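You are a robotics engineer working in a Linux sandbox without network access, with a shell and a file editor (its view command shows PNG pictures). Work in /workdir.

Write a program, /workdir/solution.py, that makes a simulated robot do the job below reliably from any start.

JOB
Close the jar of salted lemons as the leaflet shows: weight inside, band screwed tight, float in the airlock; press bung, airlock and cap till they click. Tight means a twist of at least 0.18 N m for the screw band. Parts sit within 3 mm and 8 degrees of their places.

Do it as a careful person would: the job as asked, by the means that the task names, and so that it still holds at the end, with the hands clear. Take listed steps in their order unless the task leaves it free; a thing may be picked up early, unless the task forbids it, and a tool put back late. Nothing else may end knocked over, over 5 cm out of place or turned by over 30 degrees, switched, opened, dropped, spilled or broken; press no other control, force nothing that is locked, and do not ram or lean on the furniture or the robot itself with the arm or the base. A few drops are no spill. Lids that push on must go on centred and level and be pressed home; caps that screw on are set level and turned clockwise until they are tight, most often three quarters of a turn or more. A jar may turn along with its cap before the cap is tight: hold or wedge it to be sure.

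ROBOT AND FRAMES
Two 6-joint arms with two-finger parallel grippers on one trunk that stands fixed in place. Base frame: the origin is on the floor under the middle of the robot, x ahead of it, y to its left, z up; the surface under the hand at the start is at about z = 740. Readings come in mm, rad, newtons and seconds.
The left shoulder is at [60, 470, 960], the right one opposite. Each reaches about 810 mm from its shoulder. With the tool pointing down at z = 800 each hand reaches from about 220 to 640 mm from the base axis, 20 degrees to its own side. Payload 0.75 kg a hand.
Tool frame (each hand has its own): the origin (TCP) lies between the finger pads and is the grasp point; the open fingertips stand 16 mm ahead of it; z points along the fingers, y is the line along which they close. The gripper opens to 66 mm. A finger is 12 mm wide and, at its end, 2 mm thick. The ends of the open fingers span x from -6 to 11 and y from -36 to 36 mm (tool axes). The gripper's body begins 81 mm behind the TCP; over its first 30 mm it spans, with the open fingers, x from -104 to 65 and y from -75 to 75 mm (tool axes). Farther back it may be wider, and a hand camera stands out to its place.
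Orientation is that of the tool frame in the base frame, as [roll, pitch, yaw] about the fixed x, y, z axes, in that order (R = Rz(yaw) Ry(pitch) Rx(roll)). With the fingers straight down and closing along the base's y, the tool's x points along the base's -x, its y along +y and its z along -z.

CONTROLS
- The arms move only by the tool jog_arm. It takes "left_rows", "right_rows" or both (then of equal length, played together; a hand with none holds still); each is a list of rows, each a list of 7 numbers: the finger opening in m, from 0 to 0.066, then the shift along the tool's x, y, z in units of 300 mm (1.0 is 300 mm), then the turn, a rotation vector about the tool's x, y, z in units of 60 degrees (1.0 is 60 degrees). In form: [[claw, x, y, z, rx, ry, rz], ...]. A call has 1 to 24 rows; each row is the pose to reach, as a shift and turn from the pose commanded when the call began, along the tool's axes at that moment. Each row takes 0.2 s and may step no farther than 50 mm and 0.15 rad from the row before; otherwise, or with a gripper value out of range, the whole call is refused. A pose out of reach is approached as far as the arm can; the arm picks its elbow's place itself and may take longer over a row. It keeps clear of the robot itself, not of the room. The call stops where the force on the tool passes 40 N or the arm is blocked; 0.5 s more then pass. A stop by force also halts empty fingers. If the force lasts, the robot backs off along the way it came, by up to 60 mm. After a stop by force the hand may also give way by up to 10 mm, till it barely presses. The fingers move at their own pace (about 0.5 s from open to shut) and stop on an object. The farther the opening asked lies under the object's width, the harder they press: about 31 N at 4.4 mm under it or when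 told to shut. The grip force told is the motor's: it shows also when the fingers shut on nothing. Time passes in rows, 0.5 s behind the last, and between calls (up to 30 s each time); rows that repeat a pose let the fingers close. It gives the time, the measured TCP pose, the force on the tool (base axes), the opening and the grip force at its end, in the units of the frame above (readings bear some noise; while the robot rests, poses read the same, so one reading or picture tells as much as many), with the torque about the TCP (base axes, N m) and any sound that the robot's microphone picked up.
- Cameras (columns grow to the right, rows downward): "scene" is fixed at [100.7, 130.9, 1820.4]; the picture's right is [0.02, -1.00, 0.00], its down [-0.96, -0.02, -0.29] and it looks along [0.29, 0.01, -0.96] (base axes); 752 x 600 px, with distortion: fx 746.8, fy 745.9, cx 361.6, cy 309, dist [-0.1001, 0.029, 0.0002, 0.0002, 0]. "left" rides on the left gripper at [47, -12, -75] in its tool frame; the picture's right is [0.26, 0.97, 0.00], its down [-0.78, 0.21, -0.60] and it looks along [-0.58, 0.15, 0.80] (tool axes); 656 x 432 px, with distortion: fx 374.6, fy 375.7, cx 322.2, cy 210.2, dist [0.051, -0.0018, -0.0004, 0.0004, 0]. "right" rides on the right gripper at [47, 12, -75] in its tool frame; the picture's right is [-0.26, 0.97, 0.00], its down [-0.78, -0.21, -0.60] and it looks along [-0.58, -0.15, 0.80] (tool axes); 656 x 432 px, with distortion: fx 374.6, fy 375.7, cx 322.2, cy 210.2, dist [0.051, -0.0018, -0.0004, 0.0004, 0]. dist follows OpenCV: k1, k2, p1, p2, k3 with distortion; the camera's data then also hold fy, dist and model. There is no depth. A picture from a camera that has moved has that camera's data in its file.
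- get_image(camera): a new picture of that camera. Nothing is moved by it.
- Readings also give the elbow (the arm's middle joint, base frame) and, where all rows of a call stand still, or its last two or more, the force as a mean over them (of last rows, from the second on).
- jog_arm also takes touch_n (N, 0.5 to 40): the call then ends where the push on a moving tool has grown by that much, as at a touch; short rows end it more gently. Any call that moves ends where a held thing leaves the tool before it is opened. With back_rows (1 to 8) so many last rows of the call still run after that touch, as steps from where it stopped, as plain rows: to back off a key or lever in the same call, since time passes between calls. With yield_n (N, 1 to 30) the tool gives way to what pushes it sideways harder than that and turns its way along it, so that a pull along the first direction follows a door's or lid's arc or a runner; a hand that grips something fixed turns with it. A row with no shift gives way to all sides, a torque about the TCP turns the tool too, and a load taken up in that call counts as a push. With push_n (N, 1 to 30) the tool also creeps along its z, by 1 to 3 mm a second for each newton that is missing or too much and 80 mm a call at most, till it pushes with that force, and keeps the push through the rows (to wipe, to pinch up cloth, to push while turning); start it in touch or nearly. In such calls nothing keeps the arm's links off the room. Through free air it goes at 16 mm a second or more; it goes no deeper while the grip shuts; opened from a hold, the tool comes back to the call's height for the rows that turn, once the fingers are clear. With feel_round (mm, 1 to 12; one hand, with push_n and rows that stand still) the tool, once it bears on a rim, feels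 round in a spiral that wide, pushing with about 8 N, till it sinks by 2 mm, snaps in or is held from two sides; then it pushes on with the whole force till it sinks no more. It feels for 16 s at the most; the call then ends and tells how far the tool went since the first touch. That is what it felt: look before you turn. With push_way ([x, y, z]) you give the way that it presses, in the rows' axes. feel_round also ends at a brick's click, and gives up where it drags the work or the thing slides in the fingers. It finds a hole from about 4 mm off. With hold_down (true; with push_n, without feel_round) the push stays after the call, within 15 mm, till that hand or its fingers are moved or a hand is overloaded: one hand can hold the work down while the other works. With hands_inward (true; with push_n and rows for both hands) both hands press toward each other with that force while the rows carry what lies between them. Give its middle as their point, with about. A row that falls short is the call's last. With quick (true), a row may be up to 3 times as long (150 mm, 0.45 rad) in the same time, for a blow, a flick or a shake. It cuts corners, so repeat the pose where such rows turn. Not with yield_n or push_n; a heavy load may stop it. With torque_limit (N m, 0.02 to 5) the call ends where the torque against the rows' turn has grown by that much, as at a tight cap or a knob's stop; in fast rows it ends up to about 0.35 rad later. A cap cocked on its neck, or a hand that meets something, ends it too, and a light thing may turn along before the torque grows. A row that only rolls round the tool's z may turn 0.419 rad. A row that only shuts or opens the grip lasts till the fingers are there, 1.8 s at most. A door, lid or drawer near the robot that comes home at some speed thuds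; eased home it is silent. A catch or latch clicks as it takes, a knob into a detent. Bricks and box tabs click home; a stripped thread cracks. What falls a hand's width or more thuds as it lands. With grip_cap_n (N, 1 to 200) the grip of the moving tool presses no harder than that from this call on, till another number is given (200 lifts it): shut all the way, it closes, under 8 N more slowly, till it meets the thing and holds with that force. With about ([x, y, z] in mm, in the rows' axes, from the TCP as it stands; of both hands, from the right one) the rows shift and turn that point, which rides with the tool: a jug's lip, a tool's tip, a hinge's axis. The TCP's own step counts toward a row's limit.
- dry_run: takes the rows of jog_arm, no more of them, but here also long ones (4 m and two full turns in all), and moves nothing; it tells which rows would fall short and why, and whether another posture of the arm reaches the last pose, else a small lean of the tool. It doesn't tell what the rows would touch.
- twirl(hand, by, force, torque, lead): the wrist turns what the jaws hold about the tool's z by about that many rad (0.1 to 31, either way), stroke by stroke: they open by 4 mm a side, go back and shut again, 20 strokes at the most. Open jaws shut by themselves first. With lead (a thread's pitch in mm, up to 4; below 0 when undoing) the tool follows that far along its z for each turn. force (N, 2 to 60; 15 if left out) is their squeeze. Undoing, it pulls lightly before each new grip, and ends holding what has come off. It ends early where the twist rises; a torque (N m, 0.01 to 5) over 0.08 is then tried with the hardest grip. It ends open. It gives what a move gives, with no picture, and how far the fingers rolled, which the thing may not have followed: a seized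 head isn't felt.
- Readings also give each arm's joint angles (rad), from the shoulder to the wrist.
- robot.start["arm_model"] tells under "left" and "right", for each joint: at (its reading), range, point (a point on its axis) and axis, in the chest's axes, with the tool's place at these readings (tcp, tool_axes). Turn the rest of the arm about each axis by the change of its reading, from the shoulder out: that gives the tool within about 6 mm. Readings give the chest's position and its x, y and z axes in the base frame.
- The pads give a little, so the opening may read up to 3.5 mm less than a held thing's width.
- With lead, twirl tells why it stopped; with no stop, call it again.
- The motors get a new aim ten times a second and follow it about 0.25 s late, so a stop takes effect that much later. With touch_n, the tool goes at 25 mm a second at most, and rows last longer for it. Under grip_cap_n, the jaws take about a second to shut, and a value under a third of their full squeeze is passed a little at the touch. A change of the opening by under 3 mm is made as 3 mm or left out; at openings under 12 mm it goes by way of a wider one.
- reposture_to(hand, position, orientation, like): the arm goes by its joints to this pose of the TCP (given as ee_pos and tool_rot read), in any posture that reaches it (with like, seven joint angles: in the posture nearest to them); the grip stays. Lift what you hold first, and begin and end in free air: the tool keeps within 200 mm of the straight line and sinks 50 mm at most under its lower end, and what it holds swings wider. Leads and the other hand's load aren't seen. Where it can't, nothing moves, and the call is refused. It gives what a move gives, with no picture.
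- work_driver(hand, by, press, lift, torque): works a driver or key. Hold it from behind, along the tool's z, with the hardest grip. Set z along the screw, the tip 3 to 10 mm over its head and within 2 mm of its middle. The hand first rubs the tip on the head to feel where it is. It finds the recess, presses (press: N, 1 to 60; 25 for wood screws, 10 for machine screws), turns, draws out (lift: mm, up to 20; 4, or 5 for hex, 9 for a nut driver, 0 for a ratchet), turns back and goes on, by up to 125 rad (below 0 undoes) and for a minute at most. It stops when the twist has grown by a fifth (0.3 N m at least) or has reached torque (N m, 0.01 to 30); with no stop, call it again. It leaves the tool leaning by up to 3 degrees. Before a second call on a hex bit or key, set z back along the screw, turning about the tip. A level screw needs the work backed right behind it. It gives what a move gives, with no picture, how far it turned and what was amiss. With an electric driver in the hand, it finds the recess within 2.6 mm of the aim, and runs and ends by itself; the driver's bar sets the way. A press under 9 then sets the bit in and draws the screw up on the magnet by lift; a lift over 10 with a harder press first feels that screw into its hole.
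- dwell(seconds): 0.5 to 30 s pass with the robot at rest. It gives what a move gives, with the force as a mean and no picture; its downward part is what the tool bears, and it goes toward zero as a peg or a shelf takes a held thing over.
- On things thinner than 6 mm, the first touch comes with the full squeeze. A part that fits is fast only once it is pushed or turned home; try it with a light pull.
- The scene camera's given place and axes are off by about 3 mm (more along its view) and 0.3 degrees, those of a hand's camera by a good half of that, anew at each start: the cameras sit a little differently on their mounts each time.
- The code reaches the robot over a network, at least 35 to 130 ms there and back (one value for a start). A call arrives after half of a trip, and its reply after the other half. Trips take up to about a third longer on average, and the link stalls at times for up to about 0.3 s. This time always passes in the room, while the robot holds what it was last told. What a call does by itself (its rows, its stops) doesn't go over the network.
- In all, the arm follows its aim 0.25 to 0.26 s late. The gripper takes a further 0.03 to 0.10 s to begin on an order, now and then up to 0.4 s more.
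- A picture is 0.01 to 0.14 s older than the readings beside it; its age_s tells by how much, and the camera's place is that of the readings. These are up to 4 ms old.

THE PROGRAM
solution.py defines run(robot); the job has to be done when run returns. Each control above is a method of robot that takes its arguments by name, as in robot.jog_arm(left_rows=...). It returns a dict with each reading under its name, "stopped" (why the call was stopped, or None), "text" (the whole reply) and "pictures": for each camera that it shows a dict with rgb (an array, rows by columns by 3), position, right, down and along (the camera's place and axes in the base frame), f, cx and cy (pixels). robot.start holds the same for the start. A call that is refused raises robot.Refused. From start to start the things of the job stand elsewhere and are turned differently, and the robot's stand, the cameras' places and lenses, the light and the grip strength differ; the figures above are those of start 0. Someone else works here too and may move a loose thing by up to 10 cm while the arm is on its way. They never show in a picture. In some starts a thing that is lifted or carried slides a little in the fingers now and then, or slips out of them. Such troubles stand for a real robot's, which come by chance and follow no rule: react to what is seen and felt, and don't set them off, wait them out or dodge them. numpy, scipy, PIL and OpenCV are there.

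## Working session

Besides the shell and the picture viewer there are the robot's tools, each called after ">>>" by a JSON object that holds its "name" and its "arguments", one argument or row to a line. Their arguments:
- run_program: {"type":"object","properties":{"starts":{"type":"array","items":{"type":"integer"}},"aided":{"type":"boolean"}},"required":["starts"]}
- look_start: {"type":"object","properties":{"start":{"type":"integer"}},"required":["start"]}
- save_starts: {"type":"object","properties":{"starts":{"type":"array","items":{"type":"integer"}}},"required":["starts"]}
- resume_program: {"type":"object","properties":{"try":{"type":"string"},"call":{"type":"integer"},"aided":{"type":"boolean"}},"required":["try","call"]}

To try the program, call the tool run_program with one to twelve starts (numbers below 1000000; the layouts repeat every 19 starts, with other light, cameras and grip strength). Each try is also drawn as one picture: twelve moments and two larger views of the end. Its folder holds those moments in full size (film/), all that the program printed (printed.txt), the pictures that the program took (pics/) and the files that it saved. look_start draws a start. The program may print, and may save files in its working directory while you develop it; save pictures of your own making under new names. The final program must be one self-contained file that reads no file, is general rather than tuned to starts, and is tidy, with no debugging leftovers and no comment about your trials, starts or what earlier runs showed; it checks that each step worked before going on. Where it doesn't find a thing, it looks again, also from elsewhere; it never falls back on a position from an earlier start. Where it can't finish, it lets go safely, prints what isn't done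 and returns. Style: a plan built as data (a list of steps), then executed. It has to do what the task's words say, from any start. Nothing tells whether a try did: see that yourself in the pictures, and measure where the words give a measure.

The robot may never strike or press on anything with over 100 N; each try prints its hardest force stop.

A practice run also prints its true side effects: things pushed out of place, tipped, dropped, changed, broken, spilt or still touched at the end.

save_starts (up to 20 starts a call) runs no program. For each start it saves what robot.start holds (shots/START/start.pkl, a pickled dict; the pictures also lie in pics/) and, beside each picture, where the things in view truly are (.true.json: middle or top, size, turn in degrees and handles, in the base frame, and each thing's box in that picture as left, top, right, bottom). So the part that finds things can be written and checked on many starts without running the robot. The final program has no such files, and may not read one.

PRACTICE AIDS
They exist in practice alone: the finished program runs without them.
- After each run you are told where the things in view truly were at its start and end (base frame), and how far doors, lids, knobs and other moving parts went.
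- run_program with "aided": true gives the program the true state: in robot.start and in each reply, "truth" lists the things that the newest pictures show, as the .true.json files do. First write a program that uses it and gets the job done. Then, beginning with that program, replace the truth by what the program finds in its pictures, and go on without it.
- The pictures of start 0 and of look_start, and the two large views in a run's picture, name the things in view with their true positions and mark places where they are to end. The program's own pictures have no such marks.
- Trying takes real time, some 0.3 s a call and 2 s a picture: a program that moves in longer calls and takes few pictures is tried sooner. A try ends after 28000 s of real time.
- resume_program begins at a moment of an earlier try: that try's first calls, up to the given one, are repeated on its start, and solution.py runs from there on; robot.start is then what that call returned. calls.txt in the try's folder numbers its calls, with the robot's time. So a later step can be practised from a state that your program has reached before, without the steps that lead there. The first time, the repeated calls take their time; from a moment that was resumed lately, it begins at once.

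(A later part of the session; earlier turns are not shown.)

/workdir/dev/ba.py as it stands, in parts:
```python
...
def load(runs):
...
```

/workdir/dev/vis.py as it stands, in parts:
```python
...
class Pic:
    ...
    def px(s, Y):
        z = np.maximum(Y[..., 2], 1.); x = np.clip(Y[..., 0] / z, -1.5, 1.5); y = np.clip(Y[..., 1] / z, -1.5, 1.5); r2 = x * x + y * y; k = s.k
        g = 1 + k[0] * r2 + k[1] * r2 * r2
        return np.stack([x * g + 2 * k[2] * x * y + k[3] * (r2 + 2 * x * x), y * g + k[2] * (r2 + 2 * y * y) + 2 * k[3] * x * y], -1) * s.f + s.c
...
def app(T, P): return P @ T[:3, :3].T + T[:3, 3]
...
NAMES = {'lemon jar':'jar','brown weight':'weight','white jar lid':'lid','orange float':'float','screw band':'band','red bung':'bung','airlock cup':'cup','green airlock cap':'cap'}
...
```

>>> {"name": "run_program", "arguments": {
  "starts": [19,20,21,22,23,24,25,26,27,28,29,30],
  "aided": true
}}

```text
start 19: the program ran to its end; ended at 20 s after 21 calls; force stops 0; side effects: none; picture: runs/009_start19/film.png
truly, at the start (base frame, mm): lemon jar middle [362.0, 116.0, 807.0], turned 114.0 degrees; brown weight middle [334.0, 221.0, 751.0], turned -61.0 degrees; white jar lid middle [593.0, -178.0, 750.0], turned -172.0 degrees; orange float middle [489.0, -132.0, 756.0], turned -92.0 degrees; screw band middle [405.0, -97.0, 749.0], turned -29.0 degrees; red bung middle [519.0, 441.0, 750.0], turned -35.0 degrees; airlock cup middle [471.0, 446.0, 756.0], turned 145.0 degrees; green airlock cap middle [318.0, -52.0, 746.0], turned -94.0 degrees; airlock drainer middle [480.0, 330.0, 754.0], turned -90.0 degrees; salt mill middle [690.0, 420.0, 830.0], turned -90.0 degrees; leaflet middle [633.0, 134.0, 873.0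], turned -91.0 degrees
truly, at the end (base frame, mm): lemon jar middle [362.0, 116.0, 807.0], turned 114.0 degrees; brown weight middle [334.0, 221.0, 751.0], turned -61.0 degrees; white jar lid middle [593.0, -178.0, 750.0], turned -172.0 degrees; orange float middle [489.0, -132.0, 756.0], turned -92.0 degrees; screw band middle [405.0, -97.0, 749.0], turned -29.0 degrees; red bung middle [519.0, 441.0, 750.0], turned -35.0 degrees; airlock cup middle [471.0, 446.0, 756.0], turned 145.0 degrees; green airlock cap middle [318.0, -52.0, 746.0], turned -94.0 degrees; green pizza box lid flap middle [280.0, -645.0, 741.0], turned to 0.0 degrees (shut 90.0, open 0.0); airlock drainer middle [480.0, 330.0, 754.0], turned -90.0 degrees; green pizza box lid middle [280.0, -742.0, 741.0], turned to 0.0 degrees (shut 90.0, open 0.0); green pizza box left lid wing middle [188.0, -739.0, 741.0], turned to 0.0 degrees (shut 90.0, open 0.0); green pizza box right lid wing middle [372.0, -739.0, 741.0], turned to 0.0 degrees (shut 90.0, open 0.0); pot of basil middle [645.0, -450.0, 865.0], turned -70.0 degrees
truly, parts that move: green pizza box lid flap turns from 90 (shut) to 0 (open) degrees: 0 at the start, 0 to 0 on the way, 0 at the end; green pizza box lid turns from 90 (shut) to 0 (open) degrees: 0 at the start, 0 to 0 on the way, 0 at the end; green pizza box right lid wing turns from 90 (shut) to 0 (open) degrees: 0 at the start, 0 to 0 on the way, 0 at the end; green pizza box left lid wing turns from 90 (shut) to 0 (open) degrees: 0 at the start, 0 to 0 on the way, 0 at the end

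start 20: the program ran to its end; ended at 20 s after 21 calls; force stops 0; side effects: none; picture: runs/009_start20/film.png
truly, at the start (base frame, mm): lemon jar middle [552.0, 23.0, 807.0], turned -30.0 degrees; brown weight middle [491.0, 318.0, 751.0], turned -96.0 degrees; white jar lid middle [399.0, -183.0, 750.0], turned -96.0 degrees; orange float middle [489.0, -74.0, 756.0], turned -160.0 degrees; screw band middle [589.0, -180.0, 749.0], turned -173.0 degrees; red bung middle [431.0, 157.0, 750.0], turned -156.0 degrees; airlock cup middle [507.0, 175.0, 756.0], turned -124.0 degrees; green airlock cap middle [656.0, -305.0, 746.0], turned -111.0 degrees; airlock drainer middle [551.0, 208.0, 754.0], turned -86.0 degrees
truly, at the end (base frame, mm): lemon jar middle [552.0, 23.0, 807.0], turned -30.0 degrees; brown weight middle [491.0, 318.0, 751.0], turned -96.0 degrees; white jar lid middle [399.0, -183.0, 750.0], turned -96.0 degrees; orange float middle [489.0, -74.0, 756.0], turned -160.0 degrees; screw band middle [589.0, -180.0, 749.0], turned -173.0 degrees; red bung middle [431.0, 157.0, 750.0], turned -156.0 degrees; airlock cup middle [507.0, 175.0, 756.0], turned -124.0 degrees; green airlock cap middle [656.0, -305.0, 746.0], turned -111.0 degrees; green pizza box lid flap middle [380.0, -745.0, 741.0], turned to 0.0 degrees (shut 90.0, open 0.0)
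truly, parts that move: green pizza box lid flap turns from 90 (shut) to 0 (open) degrees: 0 at the start, 0 to 0 on the way, 0 at the end

start 21: the program ran to its end; ended at 19 s after 21 calls; force stops 0; side effects: none; picture: runs/009_start21/film.png
truly, at the start (base frame, mm): lemon jar middle [421.0, 216.0, 807.0], turned -27.0 degrees; brown weight middle [457.0, -101.0, 751.0], turned -26.0 degrees; white jar lid middle [473.0, 4.0, 750.0], turned 45.0 degrees; orange float middle [520.0, -64.0, 756.0], turned 57.0 degrees; screw band middle [385.0, -306.0, 749.0], turned 113.0 degrees; red bung middle [509.0, 330.0, 750.0], turned -126.0 degrees; airlock cup middle [501.0, 89.0, 756.0], turned -96.0 degrees; green airlock cap middle [519.0, -287.0, 746.0], turned -125.0 degrees; airlock drainer middle [530.0, 230.0, 754.0], turned -90.0 degrees; leaflet middle [678.0, -7.0, 873.0], turned -90.0 degrees; salt mill middle [740.0, 320.0, 830.0], turned -90.0 degrees
truly, at the end (base frame, mm): lemon jar middle [421.0, 216.0, 807.0], turned -27.0 degrees; brown weight middle [457.0, -101.0, 751.0], turned -26.0 degrees; white jar lid middle [473.0, 4.0, 750.0], turned 45.0 degrees; orange float middle [520.0, -64.0, 756.0], turned 57.0 degrees; screw band middle [385.0, -306.0, 749.0], turned 113.0 degrees; red bung middle [509.0, 330.0, 750.0], turned -126.0 degrees; airlock cup middle [501.0, 89.0, 756.0], turned -96.0 degrees; green airlock cap middle [519.0, -287.0, 746.0], turned -125.0 degrees; green pizza box lid flap middle [330.0, -745.0, 741.0], turned to 0.0 degrees (shut 90.0, open 0.0); airlock drainer middle [530.0, 230.0, 754.0], turned -90.0 degrees
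truly, parts that move: green pizza box lid flap turns from 90 (shut) to 0 (open) degrees: 0 at the start, 0 to 0 on the way, 0 at the end

start 22: the program ran to its end; ended at 19 s after 21 calls; force stops 0; side effects: none; picture: runs/009_start22/film.png
truly, at the start (base frame, mm): lemon jar middle [368.0, 1.0, 807.0], turned 124.0 degrees; brown weight middle [421.0, 395.0, 751.0], turned 25.0 degrees; white jar lid middle [484.0, 59.0, 750.0], turned 43.0 degrees; orange float middle [344.0, 103.0, 756.0], turned -117.0 degrees; screw band middle [600.0, -219.0, 749.0], turned 96.0 degrees; red bung middle [351.0, 321.0, 750.0], turned -52.0 degrees; airlock cup middle [334.0, 207.0, 756.0], turned 1.0 degrees; green airlock cap middle [297.0, -128.0, 746.0], turned 76.0 degrees; airlock drainer middle [480.0, 280.0, 754.0], turned -90.0 degrees; leaflet middle [651.0, 68.0, 873.0], turned -91.0 degrees; salt mill middle [690.0, 370.0, 830.0], turned -90.0 degrees
truly, at the end (base frame, mm): lemon jar middle [368.0, 1.0, 807.0], turned 124.0 degrees; brown weight middle [421.0, 395.0, 751.0], turned 25.0 degrees; white jar lid middle [484.0, 59.0, 750.0], turned 43.0 degrees; orange float middle [344.0, 103.0, 756.0], turned -117.0 degrees; screw band middle [600.0, -219.0, 749.0], turned 96.0 degrees; red bung middle [351.0, 321.0, 750.0], turned -52.0 degrees; airlock cup middle [334.0, 207.0, 756.0], turned 1.0 degrees; green airlock cap middle [297.0, -128.0, 746.0], turned 76.0 degrees; airlock drainer middle [480.0, 280.0, 754.0], turned -90.0 degrees; green pizza box lid flap middle [280.0, -695.0, 741.0], turned to 0.0 degrees (shut 90.0, open 0.0); pot of basil middle [645.0, -500.0, 865.0], turned -70.0 degrees
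truly, parts that move: green pizza box lid flap turns from 90 (shut) to 0 (open) degrees: 0 at the start, 0 to 0 on the way, 0 at the end

start 23: the program ran to its end; ended at 19 s after 21 calls; force stops 0; side effects: none; picture: runs/009_start23/film.png
truly, at the start (base frame, mm): lemon jar middle [379.0, 125.0, 807.0], turned -29.0 degrees; brown weight middle [480.0, -85.0, 751.0], turned -139.0 degrees; white jar lid middle [357.0, -140.0, 750.0], turned -114.0 degrees; orange float middle [497.0, 123.0, 756.0], turned -6.0 degrees; screw band middle [457.0, -208.0, 749.0], turned 135.0 degrees; red bung middle [531.0, 337.0, 750.0], turned -45.0 degrees; airlock cup middle [495.0, 412.0, 756.0], turned -150.0 degrees; green airlock cap middle [562.0, -242.0, 746.0], turned -157.0 degrees; airlock drainer middle [480.0, 280.0, 754.0], turned -90.0 degrees; salt mill middle [690.0, 370.0, 830.0], turned -90.0 degrees; leaflet middle [661.0, 60.0, 873.0], turned -90.0 degrees
truly, at the end (base frame, mm): lemon jar middle [379.0, 125.0, 807.0], turned -29.0 degrees; brown weight middle [480.0, -85.0, 751.0], turned -139.0 degrees; white jar lid middle [357.0, -140.0, 750.0], turned -114.0 degrees; orange float middle [497.0, 123.0, 756.0], turned -6.0 degrees; screw band middle [457.0, -208.0, 749.0], turned 135.0 degrees; red bung middle [531.0, 337.0, 750.0], turned -45.0 degrees; airlock cup middle [495.0, 412.0, 756.0], turned -150.0 degrees; green airlock cap middle [562.0, -242.0, 746.0], turned -157.0 degrees; airlock drainer middle [480.0, 280.0, 754.0], turned -90.0 degrees; green pizza box lid flap middle [280.0, -695.0, 741.0], turned to 0.0 degrees (shut 90.0, open 0.0); pot of basil middle [645.0, -500.0, 865.0], turned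 -70.0 degrees
truly, parts that move: green pizza box lid flap turns from 90 (shut) to 0 (open) degrees: 0 at the start, 0 to 0 on the way, 0 at the end

start 24: the program ran to its end; ended at 20 s after 21 calls; force stops 0; side effects: none; picture: runs/009_start24/film.png
truly, at the start (base frame, mm): lemon jar middle [455.0, -79.0, 807.0], turned -143.0 degrees; brown weight middle [399.0, 206.0, 751.0], turned 169.0 degrees; white jar lid middle [333.0, -139.0, 750.0], turned -177.0 degrees; orange float middle [359.0, -20.0, 756.0], turned 178.0 degrees; screw band middle [353.0, 68.0, 749.0], turned 179.0 degrees; red bung middle [410.0, 285.0, 750.0], turned 131.0 degrees; airlock cup middle [447.0, 93.0, 756.0], turned -26.0 degrees; green airlock cap middle [488.0, -242.0, 746.0], turned 48.0 degrees; airlock drainer middle [480.0, 230.0, 754.0], turned -90.0 degrees; leaflet middle [638.0, -20.0, 873.0], turned -89.0 degrees
truly, at the end (base frame, mm): lemon jar middle [455.0, -79.0, 807.0], turned -143.0 degrees; brown weight middle [399.0, 206.0, 751.0], turned 169.0 degrees; white jar lid middle [333.0, -139.0, 750.0], turned -177.0 degrees; orange float middle [359.0, -20.0, 756.0], turned 178.0 degrees; screw band middle [353.0, 68.0, 749.0], turned 179.0 degrees; red bung middle [410.0, 285.0, 750.0], turned 131.0 degrees; airlock cup middle [447.0, 93.0, 756.0], turned -26.0 degrees; green airlock cap middle [488.0, -242.0, 746.0], turned 48.0 degrees; airlock drainer middle [480.0, 230.0, 754.0], turned -90.0 degrees; green pizza box lid flap middle [280.0, -745.0, 741.0], turned to 0.0 degrees (shut 90.0, open 0.0)
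truly, parts that move: green pizza box lid flap turns from 90 (shut) to 0 (open) degrees: 0 at the start, 0 to 0 on the way, 0 at the end

start 25: the program ran to its end; ended at 19 s after 21 calls; force stops 0; side effects: none; picture: runs/009_start25/film.png
truly, at the start (base frame, mm): lemon jar middle [438.0, 112.0, 807.0], turned 75.0 degrees; brown weight middle [444.0, 12.0, 751.0], turned 5.0 degrees; white jar lid middle [364.0, -46.0, 750.0], turned 175.0 degrees; orange float middle [516.0, 20.0, 756.0], turned 94.0 degrees; screw band middle [637.0, -230.0, 749.0], turned 110.0 degrees; red bung middle [513.0, 405.0, 750.0], turned 170.0 degrees; airlock cup middle [440.0, -97.0, 756.0], turned 76.0 degrees; green airlock cap middle [478.0, -92.0, 746.0], turned 119.0 degrees; airlock drainer middle [530.0, 280.0, 754.0], turned -90.0 degrees
truly, at the end (base frame, mm): lemon jar middle [438.0, 112.0, 807.0], turned 75.0 degrees; brown weight middle [444.0, 12.0, 751.0], turned 5.0 degrees; white jar lid middle [364.0, -46.0, 750.0], turned 175.0 degrees; orange float middle [516.0, 20.0, 756.0], turned 94.0 degrees; screw band middle [637.0, -230.0, 749.0], turned 110.0 degrees; red bung middle [513.0, 405.0, 750.0], turned 170.0 degrees; airlock cup middle [440.0, -97.0, 756.0], turned 76.0 degrees; green airlock cap middle [478.0, -92.0, 746.0], turned 119.0 degrees; green pizza box lid flap middle [330.0, -695.0, 741.0], turned to 0.0 degrees (shut 90.0, open 0.0); airlock drainer middle [530.0, 280.0, 754.0], turned -90.0 degrees
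truly, parts that move: green pizza box lid flap turns from 90 (shut) to 0 (open) degrees: 0 at the start, 0 to 0 on the way, 0 at the end

start 26: the program ran to its end; ended at 20 s after 21 calls; force stops 0; side effects: none; picture: runs/009_start26/film.png
truly, at the start (base frame, mm): lemon jar middle [514.0, -44.0, 807.0], turned -9.0 degrees; brown weight middle [355.0, 21.0, 751.0], turned -103.0 degrees; white jar lid middle [402.0, -78.0, 750.0], turned 89.0 degrees; orange float middle [536.0, 149.0, 756.0], turned 87.0 degrees; screw band middle [379.0, -238.0, 749.0], turned 136.0 degrees; red bung middle [457.0, 102.0, 750.0], turned -24.0 degrees; airlock cup middle [572.0, 209.0, 756.0], turned 160.0 degrees; green airlock cap middle [518.0, -144.0, 746.0], turned -72.0 degrees; airlock drainer middle [539.0, 250.0, 754.0], turned -122.0 degrees; leaflet middle [711.0, 60.0, 873.0], turned -90.0 degrees
truly, at the end (base frame, mm): lemon jar middle [514.0, -44.0, 807.0], turned -9.0 degrees; brown weight middle [355.0, 21.0, 751.0], turned -103.0 degrees; white jar lid middle [402.0, -78.0, 750.0], turned 89.0 degrees; orange float middle [536.0, 149.0, 756.0], turned 87.0 degrees; screw band middle [379.0, -238.0, 749.0], turned 136.0 degrees; red bung middle [457.0, 102.0, 750.0], turned -24.0 degrees; airlock cup middle [572.0, 209.0, 756.0], turned 160.0 degrees; green airlock cap middle [518.0, -144.0, 746.0], turned -72.0 degrees; green pizza box lid flap middle [330.0, -695.0, 741.0], turned to 0.0 degrees (shut 90.0, open 0.0); airlock drainer middle [539.0, 250.0, 754.0], turned -122.0 degrees
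truly, parts that move: green pizza box lid flap turns from 90 (shut) to 0 (open) degrees: 0 at the start, 0 to 0 on the way, 0 at the end

start 27: the program ran to its end; ended at 20 s after 21 calls; force stops 0; side effects: none; picture: runs/009_start27/film.png
truly, at the start (base frame, mm): lemon jar middle [473.0, 2.0, 807.0], turned -85.0 degrees; brown weight middle [354.0, 99.0, 751.0], turned 88.0 degrees; white jar lid middle [321.0, -127.0, 750.0], turned 66.0 degrees; orange float middle [427.0, -204.0, 756.0], turned -42.0 degrees; screw band middle [353.0, -22.0, 749.0], turned 135.0 degrees; red bung middle [324.0, 171.0, 750.0], turned 114.0 degrees; airlock cup middle [430.0, 105.0, 756.0], turned -141.0 degrees; green airlock cap middle [508.0, -324.0, 746.0], turned 23.0 degrees; airlock drainer middle [480.0, 230.0, 754.0], turned -90.0 degrees; leaflet middle [650.0, 46.0, 873.0], turned -88.0 degrees
truly, at the end (base frame, mm): lemon jar middle [473.0, 2.0, 807.0], turned -85.0 degrees; brown weight middle [354.0, 99.0, 751.0], turned 88.0 degrees; white jar lid middle [321.0, -127.0, 750.0], turned 66.0 degrees; orange float middle [427.0, -204.0, 756.0], turned -42.0 degrees; screw band middle [353.0, -22.0, 749.0], turned 135.0 degrees; red bung middle [324.0, 171.0, 750.0], turned 114.0 degrees; airlock cup middle [430.0, 105.0, 756.0], turned -141.0 degrees; green airlock cap middle [508.0, -324.0, 746.0], turned 23.0 degrees; airlock drainer middle [480.0, 230.0, 754.0], turned -90.0 degrees; green pizza box lid flap middle [280.0, -745.0, 741.0], turned to 0.0 degrees (shut 90.0, open 0.0)
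truly, parts that move: green pizza box lid flap turns from 90 (shut) to 0 (open) degrees: 0 at the start, 0 to 0 on the way, 0 at the end

start 28: the program ran to its end; ended at 21 s after 21 calls; force stops 0; side effects: none; picture: runs/009_start28/film.png
truly, at the start (base frame, mm): lemon jar middle [342.0, -125.0, 807.0], turned 157.0 degrees; brown weight middle [455.0, 24.0, 751.0], turned 157.0 degrees; white jar lid middle [596.0, -295.0, 750.0], turned -75.0 degrees; orange float middle [438.0, -191.0, 756.0], turned -62.0 degrees; screw band middle [327.0, 22.0, 749.0], turned 150.0 degrees; red bung middle [395.0, 224.0, 750.0], turned -39.0 degrees; airlock cup middle [308.0, 130.0, 756.0], turned 127.0 degrees; green airlock cap middle [348.0, 113.0, 746.0], turned 171.0 degrees; airlock drainer middle [480.0, 230.0, 754.0], turned -90.0 degrees; leaflet middle [644.0, 33.0, 873.0], turned -95.0 degrees
truly, at the end (base frame, mm): lemon jar middle [342.0, -125.0, 807.0], turned 157.0 degrees; brown weight middle [455.0, 24.0, 751.0], turned 157.0 degrees; white jar lid middle [596.0, -295.0, 750.0], turned -75.0 degrees; orange float middle [438.0, -191.0, 756.0], turned -62.0 degrees; screw band middle [327.0, 22.0, 749.0], turned 150.0 degrees; red bung middle [395.0, 224.0, 750.0], turned -39.0 degrees; airlock cup middle [308.0, 130.0, 756.0], turned 127.0 degrees; green airlock cap middle [348.0, 113.0, 746.0], turned 171.0 degrees; airlock drainer middle [480.0, 230.0, 754.0], turned -90.0 degrees; green pizza box lid flap middle [280.0, -745.0, 741.0], turned to 0.0 degrees (shut 90.0, open 0.0)
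truly, parts that move: green pizza box lid flap turns from 90 (shut) to 0 (open) degrees: 0 at the start, 0 to 0 on the way, 0 at the end

start 29: the program ran to its end; ended at 19 s after 21 calls; force stops 0; side effects: none; picture: runs/009_start29/film.png
truly, at the start (base frame, mm): lemon jar middle [527.0, 100.0, 807.0], turned -32.0 degrees; brown weight middle [363.0, 184.0, 751.0], turned 16.0 degrees; white jar lid middle [455.0, -185.0, 750.0], turned 92.0 degrees; orange float middle [564.0, -107.0, 756.0], turned 157.0 degrees; screw band middle [484.0, -48.0, 749.0], turned -166.0 degrees; red bung middle [397.0, 122.0, 750.0], turned 170.0 degrees; airlock cup middle [314.0, 152.0, 756.0], turned -104.0 degrees; green airlock cap middle [567.0, -218.0, 746.0], turned -31.0 degrees; airlock drainer middle [530.0, 280.0, 754.0], turned -90.0 degrees; leaflet middle [711.0, 60.0, 873.0], turned -90.0 degrees
truly, at the end (base frame, mm): lemon jar middle [527.0, 100.0, 807.0], turned -32.0 degrees; brown weight middle [363.0, 184.0, 751.0], turned 16.0 degrees; white jar lid middle [455.0, -185.0, 750.0], turned 92.0 degrees; orange float middle [564.0, -107.0, 756.0], turned 157.0 degrees; screw band middle [484.0, -48.0, 749.0], turned -166.0 degrees; red bung middle [397.0, 122.0, 750.0], turned 170.0 degrees; airlock cup middle [314.0, 152.0, 756.0], turned -104.0 degrees; green airlock cap middle [567.0, -218.0, 746.0], turned -31.0 degrees; green pizza box lid flap middle [330.0, -695.0, 741.0], turned to 0.0 degrees (shut 90.0, open 0.0); airlock drainer middle [530.0, 280.0, 754.0], turned -90.0 degrees
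truly, parts that move: green pizza box lid flap turns from 90 (shut) to 0 (open) degrees: 0 at the start, 0 to 0 on the way, 0 at the end

start 30: the program ran to its end; ended at 19 s after 21 calls; force stops 0; side effects: none; picture: runs/009_start30/film.png
truly, at the start (base frame, mm): lemon jar middle [382.0, 23.0, 807.0], turned -13.0 degrees; brown weight middle [422.0, 133.0, 751.0], turned 141.0 degrees; white jar lid middle [440.0, -108.0, 750.0], turned -113.0 degrees; orange float middle [330.0, 185.0, 756.0], turned -87.0 degrees; screw band middle [514.0, -255.0, 749.0], turned -79.0 degrees; red bung middle [393.0, 271.0, 750.0], turned -102.0 degrees; airlock cup middle [577.0, 307.0, 756.0], turned -85.0 degrees; green airlock cap middle [502.0, -16.0, 746.0], turned -87.0 degrees; airlock drainer middle [480.0, 280.0, 754.0], turned -90.0 degrees; leaflet middle [649.0, 47.0, 873.0], turned -89.0 degrees
truly, at the end (base frame, mm): lemon jar middle [382.0, 23.0, 807.0], turned -13.0 degrees; brown weight middle [422.0, 133.0, 751.0], turned 141.0 degrees; white jar lid middle [440.0, -108.0, 750.0], turned -113.0 degrees; orange float middle [330.0, 185.0, 756.0], turned -87.0 degrees; screw band middle [514.0, -255.0, 749.0], turned -79.0 degrees; red bung middle [393.0, 271.0, 750.0], turned -102.0 degrees; airlock cup middle [577.0, 307.0, 756.0], turned -85.0 degrees; green airlock cap middle [502.0, -16.0, 746.0], turned -87.0 degrees; airlock drainer middle [480.0, 280.0, 754.0], turned -90.0 degrees; green pizza box lid flap middle [280.0, -695.0, 741.0], turned to 0.0 degrees (shut 90.0, open 0.0); pot of basil middle [645.0, -500.0, 865.0], turned -70.0 degrees
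truly, parts that move: green pizza box lid flap turns from 90 (shut) to 0 (open) degrees: 0 at the start, 0 to 0 on the way, 0 at the end
```

>>> {"name": "run_program", "arguments": {
  "starts": [31,32,33,34,35,36,37],
  "aided": true
}}

```text
start 31: the program ran to its end; ended at 20 s after 21 calls; force stops 0; side effects: none; picture: runs/010_start31/film.png
truly, at the start (base frame, mm): lemon jar middle [429.0, 139.0, 807.0], turned 95.0 degrees; brown weight middle [289.0, 265.0, 751.0], turned -70.0 degrees; white jar lid middle [482.0, -199.0, 750.0], turned -149.0 degrees; orange float middle [335.0, 3.0, 756.0], turned -73.0 degrees; screw band middle [373.0, -197.0, 749.0], turned -29.0 degrees; red bung middle [337.0, 128.0, 750.0], turned -15.0 degrees; airlock cup middle [486.0, 390.0, 756.0], turned 79.0 degrees; green airlock cap middle [407.0, -74.0, 746.0], turned 109.0 degrees; leaflet middle [600.0, 78.0, 873.0], turned -91.0 degrees; airlock drainer middle [442.0, 342.0, 754.0], turned -80.0 degrees
truly, at the end (base frame, mm): lemon jar middle [429.0, 139.0, 807.0], turned 95.0 degrees; brown weight middle [289.0, 265.0, 751.0], turned -70.0 degrees; white jar lid middle [482.0, -199.0, 750.0], turned -149.0 degrees; orange float middle [335.0, 3.0, 756.0], turned -73.0 degrees; screw band middle [373.0, -197.0, 749.0], turned -29.0 degrees; red bung middle [337.0, 128.0, 750.0], turned -15.0 degrees; airlock cup middle [486.0, 390.0, 756.0], turned 79.0 degrees; green airlock cap middle [407.0, -74.0, 746.0], turned 109.0 degrees; airlock drainer middle [442.0, 342.0, 754.0], turned -80.0 degrees; green pizza box lid flap middle [230.0, -645.0, 741.0], turned to 0.0 degrees (shut 90.0, open 0.0); pot of basil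 middle [595.0, -450.0, 865.0], turned -70.0 degrees; green pizza box right lid wing middle [322.0, -739.0, 741.0], turned to 0.0 degrees (shut 90.0, open 0.0); green pizza box lid middle [230.0, -742.0, 741.0], turned to 0.0 degrees (shut 90.0, open 0.0); salt mill middle [640.0, 420.0, 830.0], turned -90.0 degrees; green pizza box left lid wing middle [138.0, -739.0, 741.0], turned to 0.0 degrees (shut 90.0, open 0.0)
truly, parts that move: green pizza box lid flap turns from 90 (shut) to 0 (open) degrees: 0 at the start, 0 to 0 on the way, 0 at the end; green pizza box right lid wing turns from 90 (shut) to 0 (open) degrees: 0 at the start, 0 to 0 on the way, 0 at the end; green pizza box lid turns from 90 (shut) to 0 (open) degrees: 0 at the start, 0 to 0 on the way, 0 at the end; green pizza box left lid wing turns from 90 (shut) to 0 (open) degrees: 0 at the start, 0 to 0 on the way, 0 at the end

start 32: the program ran to its end; ended at 20 s after 21 calls; force stops 0; side effects: none; picture: runs/010_start32/film.png
truly, at the start (base frame, mm): lemon jar middle [347.0, -138.0, 807.0], turned 97.0 degrees; brown weight middle [357.0, 158.0, 751.0], turned -62.0 degrees; white jar lid middle [452.0, -181.0, 750.0], turned -22.0 degrees; orange float middle [370.0, -40.0, 756.0], turned 70.0 degrees; screw band middle [290.0, -257.0, 749.0], turned 173.0 degrees; red bung middle [304.0, 13.0, 750.0], turned 150.0 degrees; airlock cup middle [408.0, 53.0, 756.0], turned -99.0 degrees; green airlock cap middle [473.0, -264.0, 746.0], turned 143.0 degrees; leaflet middle [600.0, 79.0, 873.0], turned -91.0 degrees; pot of basil middle [595.0, -500.0, 865.0], turned -70.0 degrees; airlock drainer middle [430.0, 280.0, 754.0], turned -90.0 degrees
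truly, at the end (base frame, mm): lemon jar middle [347.0, -138.0, 807.0], turned 97.0 degrees; brown weight middle [357.0, 158.0, 751.0], turned -62.0 degrees; white jar lid middle [452.0, -181.0, 750.0], turned -22.0 degrees; orange float middle [370.0, -40.0, 756.0], turned 70.0 degrees; screw band middle [290.0, -257.0, 749.0], turned 173.0 degrees; red bung middle [304.0, 13.0, 750.0], turned 150.0 degrees; airlock cup middle [408.0, 53.0, 756.0], turned -99.0 degrees; green airlock cap middle [473.0, -264.0, 746.0], turned 143.0 degrees; airlock drainer middle [430.0, 280.0, 754.0], turned -90.0 degrees; green pizza box lid flap middle [230.0, -695.0, 741.0], turned to 0.0 degrees (shut 90.0, open 0.0); pot of basil middle [595.0, -500.0, 865.0], turned -70.0 degrees; salt mill middle [640.0, 370.0, 830.0], turned -90.0 degrees
truly, parts that move: green pizza box lid flap turns from 90 (shut) to 0 (open) degrees: 0 at the start, 0 to 0 on the way, 0 at the end

start 33: the program ran to its end; ended at 19 s after 21 calls; force stops 0; side effects: none; picture: runs/010_start33/film.png
truly, at the start (base frame, mm): lemon jar middle [440.0, 91.0, 807.0], turned 85.0 degrees; brown weight middle [560.0, 386.0, 751.0], turned 68.0 degrees; white jar lid middle [388.0, -209.0, 750.0], turned -179.0 degrees; orange float middle [448.0, -139.0, 756.0], turned 133.0 degrees; screw band middle [322.0, 53.0, 749.0], turned 4.0 degrees; red bung middle [313.0, 134.0, 750.0], turned 173.0 degrees; airlock cup middle [440.0, 263.0, 756.0], turned -100.0 degrees; green airlock cap middle [323.0, -31.0, 746.0], turned 53.0 degrees; airlock drainer middle [422.0, 349.0, 754.0], turned -100.0 degrees; leaflet middle [620.0, 122.0, 873.0], turned -90.0 degrees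; salt mill middle [640.0, 420.0, 830.0], turned -90.0 degrees
truly, at the end (base frame, mm): lemon jar middle [440.0, 91.0, 807.0], turned 85.0 degrees; brown weight middle [560.0, 386.0, 751.0], turned 68.0 degrees; white jar lid middle [388.0, -209.0, 750.0], turned -179.0 degrees; orange float middle [448.0, -139.0, 756.0], turned 133.0 degrees; screw band middle [322.0, 53.0, 749.0], turned 4.0 degrees; red bung middle [313.0, 134.0, 750.0], turned 173.0 degrees; airlock cup middle [440.0, 263.0, 756.0], turned -100.0 degrees; green airlock cap middle [323.0, -31.0, 746.0], turned 53.0 degrees; airlock drainer middle [422.0, 349.0, 754.0], turned -100.0 degrees; green pizza box lid flap middle [230.0, -645.0, 741.0], turned to 0.0 degrees (shut 90.0, open 0.0); pot of basil middle [595.0, -450.0, 865.0], turned -70.0 degrees; green pizza box right lid wing middle [322.0, -739.0, 741.0], turned to 0.0 degrees (shut 90.0, open 0.0); green pizza box lid middle [230.0, -742.0, 741.0], turned to 0.0 degrees (shut 90.0, open 0.0); salt mill middle [640.0, 420.0, 830.0], turned -90.0 degrees; green pizza box left lid wing middle [139.0, -739.0, 741.0], turned to 0.0 degrees (shut 90.0, open 0.0)
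truly, parts that move: green pizza box lid flap turns from 90 (shut) to 0 (open) degrees: 0 at the start, 0 to 0 on the way, 0 at the end; green pizza box right lid wing turns from 90 (shut) to 0 (open) degrees: 0 at the start, 0 to 0 on the way, 0 at the end; green pizza box lid turns from 90 (shut) to 0 (open) degrees: 0 at the start, 0 to 0 on the way, 0 at the end; green pizza box left lid wing turns from 90 (shut) to 0 (open) degrees: 0 at the start, 0 to 0 on the way, 0 at the end

start 34: the program ran to its end; ended at 21 s after 21 calls; force stops 0; side effects: none; picture: runs/010_start34/film.png
truly, at the start (base frame, mm): lemon jar middle [299.0, -50.0, 807.0], turned -23.0 degrees; brown weight middle [259.0, 83.0, 751.0], turned 142.0 degrees; white jar lid middle [267.0, -190.0, 750.0], turned 10.0 degrees; orange float middle [418.0, 10.0, 756.0], turned 153.0 degrees; screw band middle [302.0, -353.0, 749.0], turned -161.0 degrees; red bung middle [344.0, 234.0, 750.0], turned 7.0 degrees; airlock cup middle [371.0, 159.0, 756.0], turned 151.0 degrees; green airlock cap middle [257.0, -275.0, 746.0], turned -1.0 degrees; airlock drainer middle [430.0, 187.0, 754.0], turned -91.0 degrees; leaflet middle [599.0, -54.0, 873.0], turned -85.0 degrees
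truly, at the end (base frame, mm): lemon jar middle [299.0, -50.0, 807.0], turned -23.0 degrees; brown weight middle [259.0, 83.0, 751.0], turned 142.0 degrees; white jar lid middle [267.0, -190.0, 750.0], turned 10.0 degrees; orange float middle [418.0, 10.0, 756.0], turned 153.0 degrees; screw band middle [302.0, -353.0, 749.0], turned -161.0 degrees; red bung middle [344.0, 234.0, 750.0], turned 7.0 degrees; airlock cup middle [371.0, 159.0, 756.0], turned 151.0 degrees; green airlock cap middle [257.0, -275.0, 746.0], turned -1.0 degrees; airlock drainer middle [430.0, 187.0, 754.0], turned -91.0 degrees; pot of basil middle [595.0, -600.0, 865.0], turned -70.0 degrees

start 35: the program ran to its end; ended at 19 s after 21 calls; force stops 0; side effects: none; picture: runs/010_start35/film.png
truly, at the start (base frame, mm): lemon jar middle [410.0, 60.0, 807.0], turned -90.0 degrees; brown weight middle [285.0, 270.0, 751.0], turned 34.0 degrees; white jar lid middle [393.0, -54.0, 750.0], turned 171.0 degrees; orange float middle [330.0, 69.0, 756.0], turned -176.0 degrees; screw band middle [383.0, -136.0, 749.0], turned 176.0 degrees; red bung middle [473.0, 142.0, 750.0], turned -12.0 degrees; airlock cup middle [388.0, 189.0, 756.0], turned -9.0 degrees; green airlock cap middle [342.0, -254.0, 746.0], turned 48.0 degrees; leaflet middle [610.0, -5.0, 873.0], turned -90.0 degrees; airlock drainer middle [430.0, 280.0, 754.0], turned -90.0 degrees
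truly, at the end (base frame, mm): lemon jar middle [410.0, 60.0, 807.0], turned -90.0 degrees; brown weight middle [285.0, 270.0, 751.0], turned 34.0 degrees; white jar lid middle [393.0, -54.0, 750.0], turned 171.0 degrees; orange float middle [330.0, 69.0, 756.0], turned -176.0 degrees; screw band middle [383.0, -136.0, 749.0], turned 176.0 degrees; red bung middle [473.0, 142.0, 750.0], turned -12.0 degrees; airlock cup middle [388.0, 189.0, 756.0], turned -9.0 degrees; green airlock cap middle [342.0, -254.0, 746.0], turned 48.0 degrees; airlock drainer middle [430.0, 280.0, 754.0], turned -90.0 degrees; green pizza box lid flap middle [230.0, -695.0, 741.0], turned to 0.0 degrees (shut 90.0, open 0.0); pot of basil middle [595.0, -500.0, 865.0], turned -70.0 degrees; salt mill middle [640.0, 370.0, 830.0], turned -90.0 degrees
truly, parts that move: green pizza box lid flap turns from 90 (shut) to 0 (open) degrees: 0 at the start, 0 to 0 on the way, 0 at the end

start 36: the program ran to its end; ended at 20 s after 21 calls; force stops 0; side effects: none; picture: runs/010_start36/film.png
truly, at the start (base frame, mm): lemon jar middle [512.0, 63.0, 807.0], turned -80.0 degrees; brown weight middle [394.0, -59.0, 751.0], turned -107.0 degrees; white jar lid middle [371.0, -193.0, 750.0], turned 99.0 degrees; orange float middle [467.0, 173.0, 756.0], turned 134.0 degrees; screw band middle [394.0, 86.0, 749.0], turned 80.0 degrees; red bung middle [415.0, 254.0, 750.0], turned 134.0 degrees; airlock cup middle [346.0, 173.0, 756.0], turned -174.0 degrees; green airlock cap middle [472.0, -164.0, 746.0], turned -56.0 degrees; airlock drainer middle [530.0, 280.0, 754.0], turned -90.0 degrees; leaflet middle [684.0, 50.0, 873.0], turned -91.0 degrees
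truly, at the end (base frame, mm): lemon jar middle [512.0, 63.0, 807.0], turned -80.0 degrees; brown weight middle [394.0, -59.0, 751.0], turned -107.0 degrees; white jar lid middle [371.0, -193.0, 750.0], turned 99.0 degrees; orange float middle [467.0, 173.0, 756.0], turned 134.0 degrees; screw band middle [394.0, 86.0, 749.0], turned 80.0 degrees; red bung middle [415.0, 254.0, 750.0], turned 134.0 degrees; airlock cup middle [346.0, 173.0, 756.0], turned -174.0 degrees; green airlock cap middle [472.0, -164.0, 746.0], turned -56.0 degrees; green pizza box lid flap middle [330.0, -695.0, 741.0], turned to 0.0 degrees (shut 90.0, open 0.0); airlock drainer middle [530.0, 280.0, 754.0], turned -90.0 degrees
truly, parts that move: green pizza box lid flap turns from 90 (shut) to 0 (open) degrees: 0 at the start, 0 to 0 on the way, 0 at the end

start 37: the program ran to its end; ended at 20 s after 21 calls; force stops 0; side effects: none; picture: runs/010_start37/film.png
truly, at the start (base frame, mm): lemon jar middle [460.0, -46.0, 807.0], turned 83.0 degrees; brown weight middle [602.0, 253.0, 751.0], turned -51.0 degrees; white jar lid middle [390.0, -185.0, 750.0], turned -15.0 degrees; orange float middle [558.0, -301.0, 756.0], turned 119.0 degrees; screw band middle [321.0, -35.0, 749.0], turned 165.0 degrees; red bung middle [432.0, 116.0, 750.0], turned 98.0 degrees; airlock cup middle [336.0, 187.0, 756.0], turned -65.0 degrees; green airlock cap middle [460.0, -279.0, 746.0], turned -5.0 degrees; airlock drainer middle [480.0, 180.0, 754.0], turned -90.0 degrees; leaflet middle [634.0, -11.0, 873.0], turned -90.0 degrees
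truly, at the end (base frame, mm): lemon jar middle [460.0, -46.0, 807.0], turned 83.0 degrees; brown weight middle [602.0, 253.0, 751.0], turned -51.0 degrees; white jar lid middle [390.0, -185.0, 750.0], turned -15.0 degrees; orange float middle [558.0, -301.0, 756.0], turned 119.0 degrees; screw band middle [321.0, -35.0, 749.0], turned 165.0 degrees; red bung middle [432.0, 116.0, 750.0], turned 98.0 degrees; airlock cup middle [336.0, 187.0, 756.0], turned -65.0 degrees; green airlock cap middle [460.0, -279.0, 746.0], turned -5.0 degrees; airlock drainer middle [480.0, 180.0, 754.0], turned -90.0 degrees
```

```bash
cd /workdir; cat > dev/an21.py <<'E'
import sys; sys.path.insert(0,'/workdir/dev')
from ba import *
import glob
rows=[]
for s in (19,24,25,32):
    L=[e for e in pickle.load(open(glob.glob(f'runs/0*_start{s}/log.pkl')[0],'rb')) if e['kind']=='pic']
    ims=[cv2.resize(e['r']['pictures'][e['cam']]['rgb'][...,::-1],(380,250),interpolation=cv2.INTER_AREA) for e in L]
    rows+=[np.hstack(ims[:5]),np.hstack([ims[0]*0]+ims[5:])] if s<25 else [np.hstack(ims[:5])]
cv2.imwrite('tmp/a.png',np.vstack(rows))
E
python3 dev/an21.py
```

```text
(no output)
```

View /workdir/tmp/a.png

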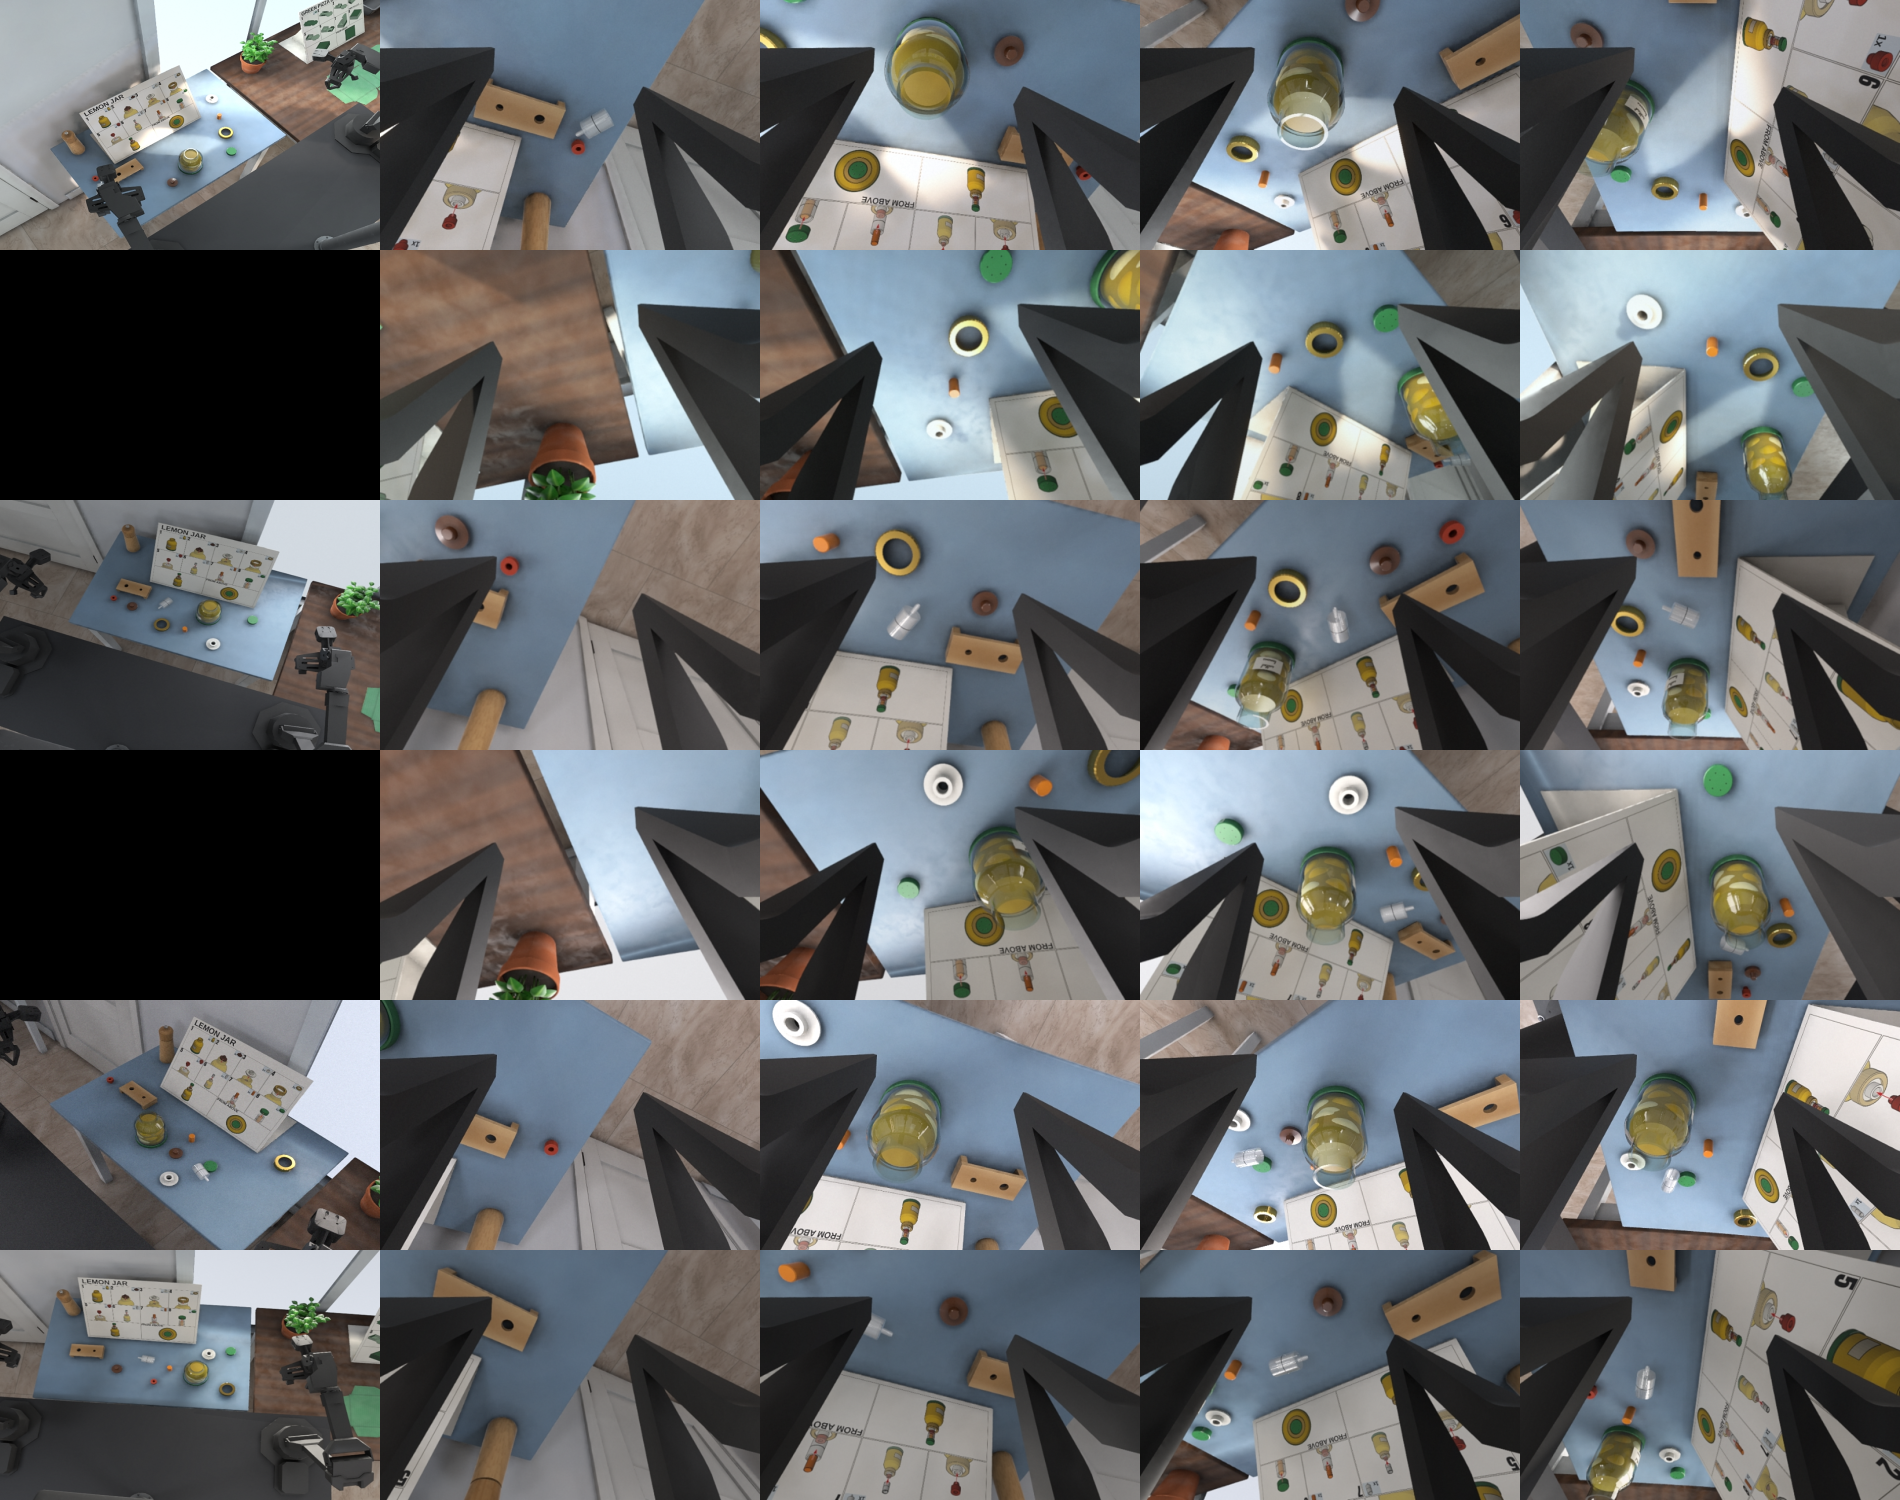

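```bash
cd /workdir; cat > dev/data.py <<'E'
import pickle,glob,json,numpy as np
def survey(s):
    d=glob.glob(f'/workdir/runs/0*_start{s}/log.pkl')[0]; L=[e for e in pickle.load(open(d,'rb')) if e['kind']=='pic']
    st=pickle.load(open(d.replace('log','start'),'rb')); th={}
    for e in [dict(r=st)]+L:
        for t in e['r']['truth']: th[t['name']]=t
    return st,L,th
E
cat > dev/an22.py <<'E'
import sys; sys.path.insert(0,'/workdir/dev')
from ba import *; from data import *
import json
pics=[]
for s in range(19,38):
    st,L,th=survey(s); pics.append((L[0]['r']['pictures']['scene'],list(th.values())))
    r=pickle.load(open(f'shots/{s-19}/start.pkl','rb')); pics.append((r['pictures']['scene'],json.load(open(f'shots/{s-19}/pics/000_scene.true.json'))['things']))
tiles={}
for p,th in pics:
    pic=Pic(p)
    for t in th:
        n=NAMES.get(t['name'])
        if not n: continue
        Y=app(inv(pic.pose),np.array([t['centre']])); u=pic.px(Y)[0]; k=int((130 if n=='jar' else 70)*pic.f[0]/Y[0,2])
        tiles.setdefault(n,[]).append(cv2.resize(cv2.getRectSubPix(pic.rgb,(k,k),tuple(map(float,u))),(100,100),interpolation=cv2.INTER_CUBIC)[...,::-1])
rows=[]
for n,v in tiles.items():
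    v=(v+[v[0]*0]*38)[:38]; rows+=[np.hstack(v[0::2]),np.hstack(v[1::2])]
cv2.imwrite('tmp/a.png',np.vstack(rows))
E
python3 dev/an22.py
```

```text
(no output)
```

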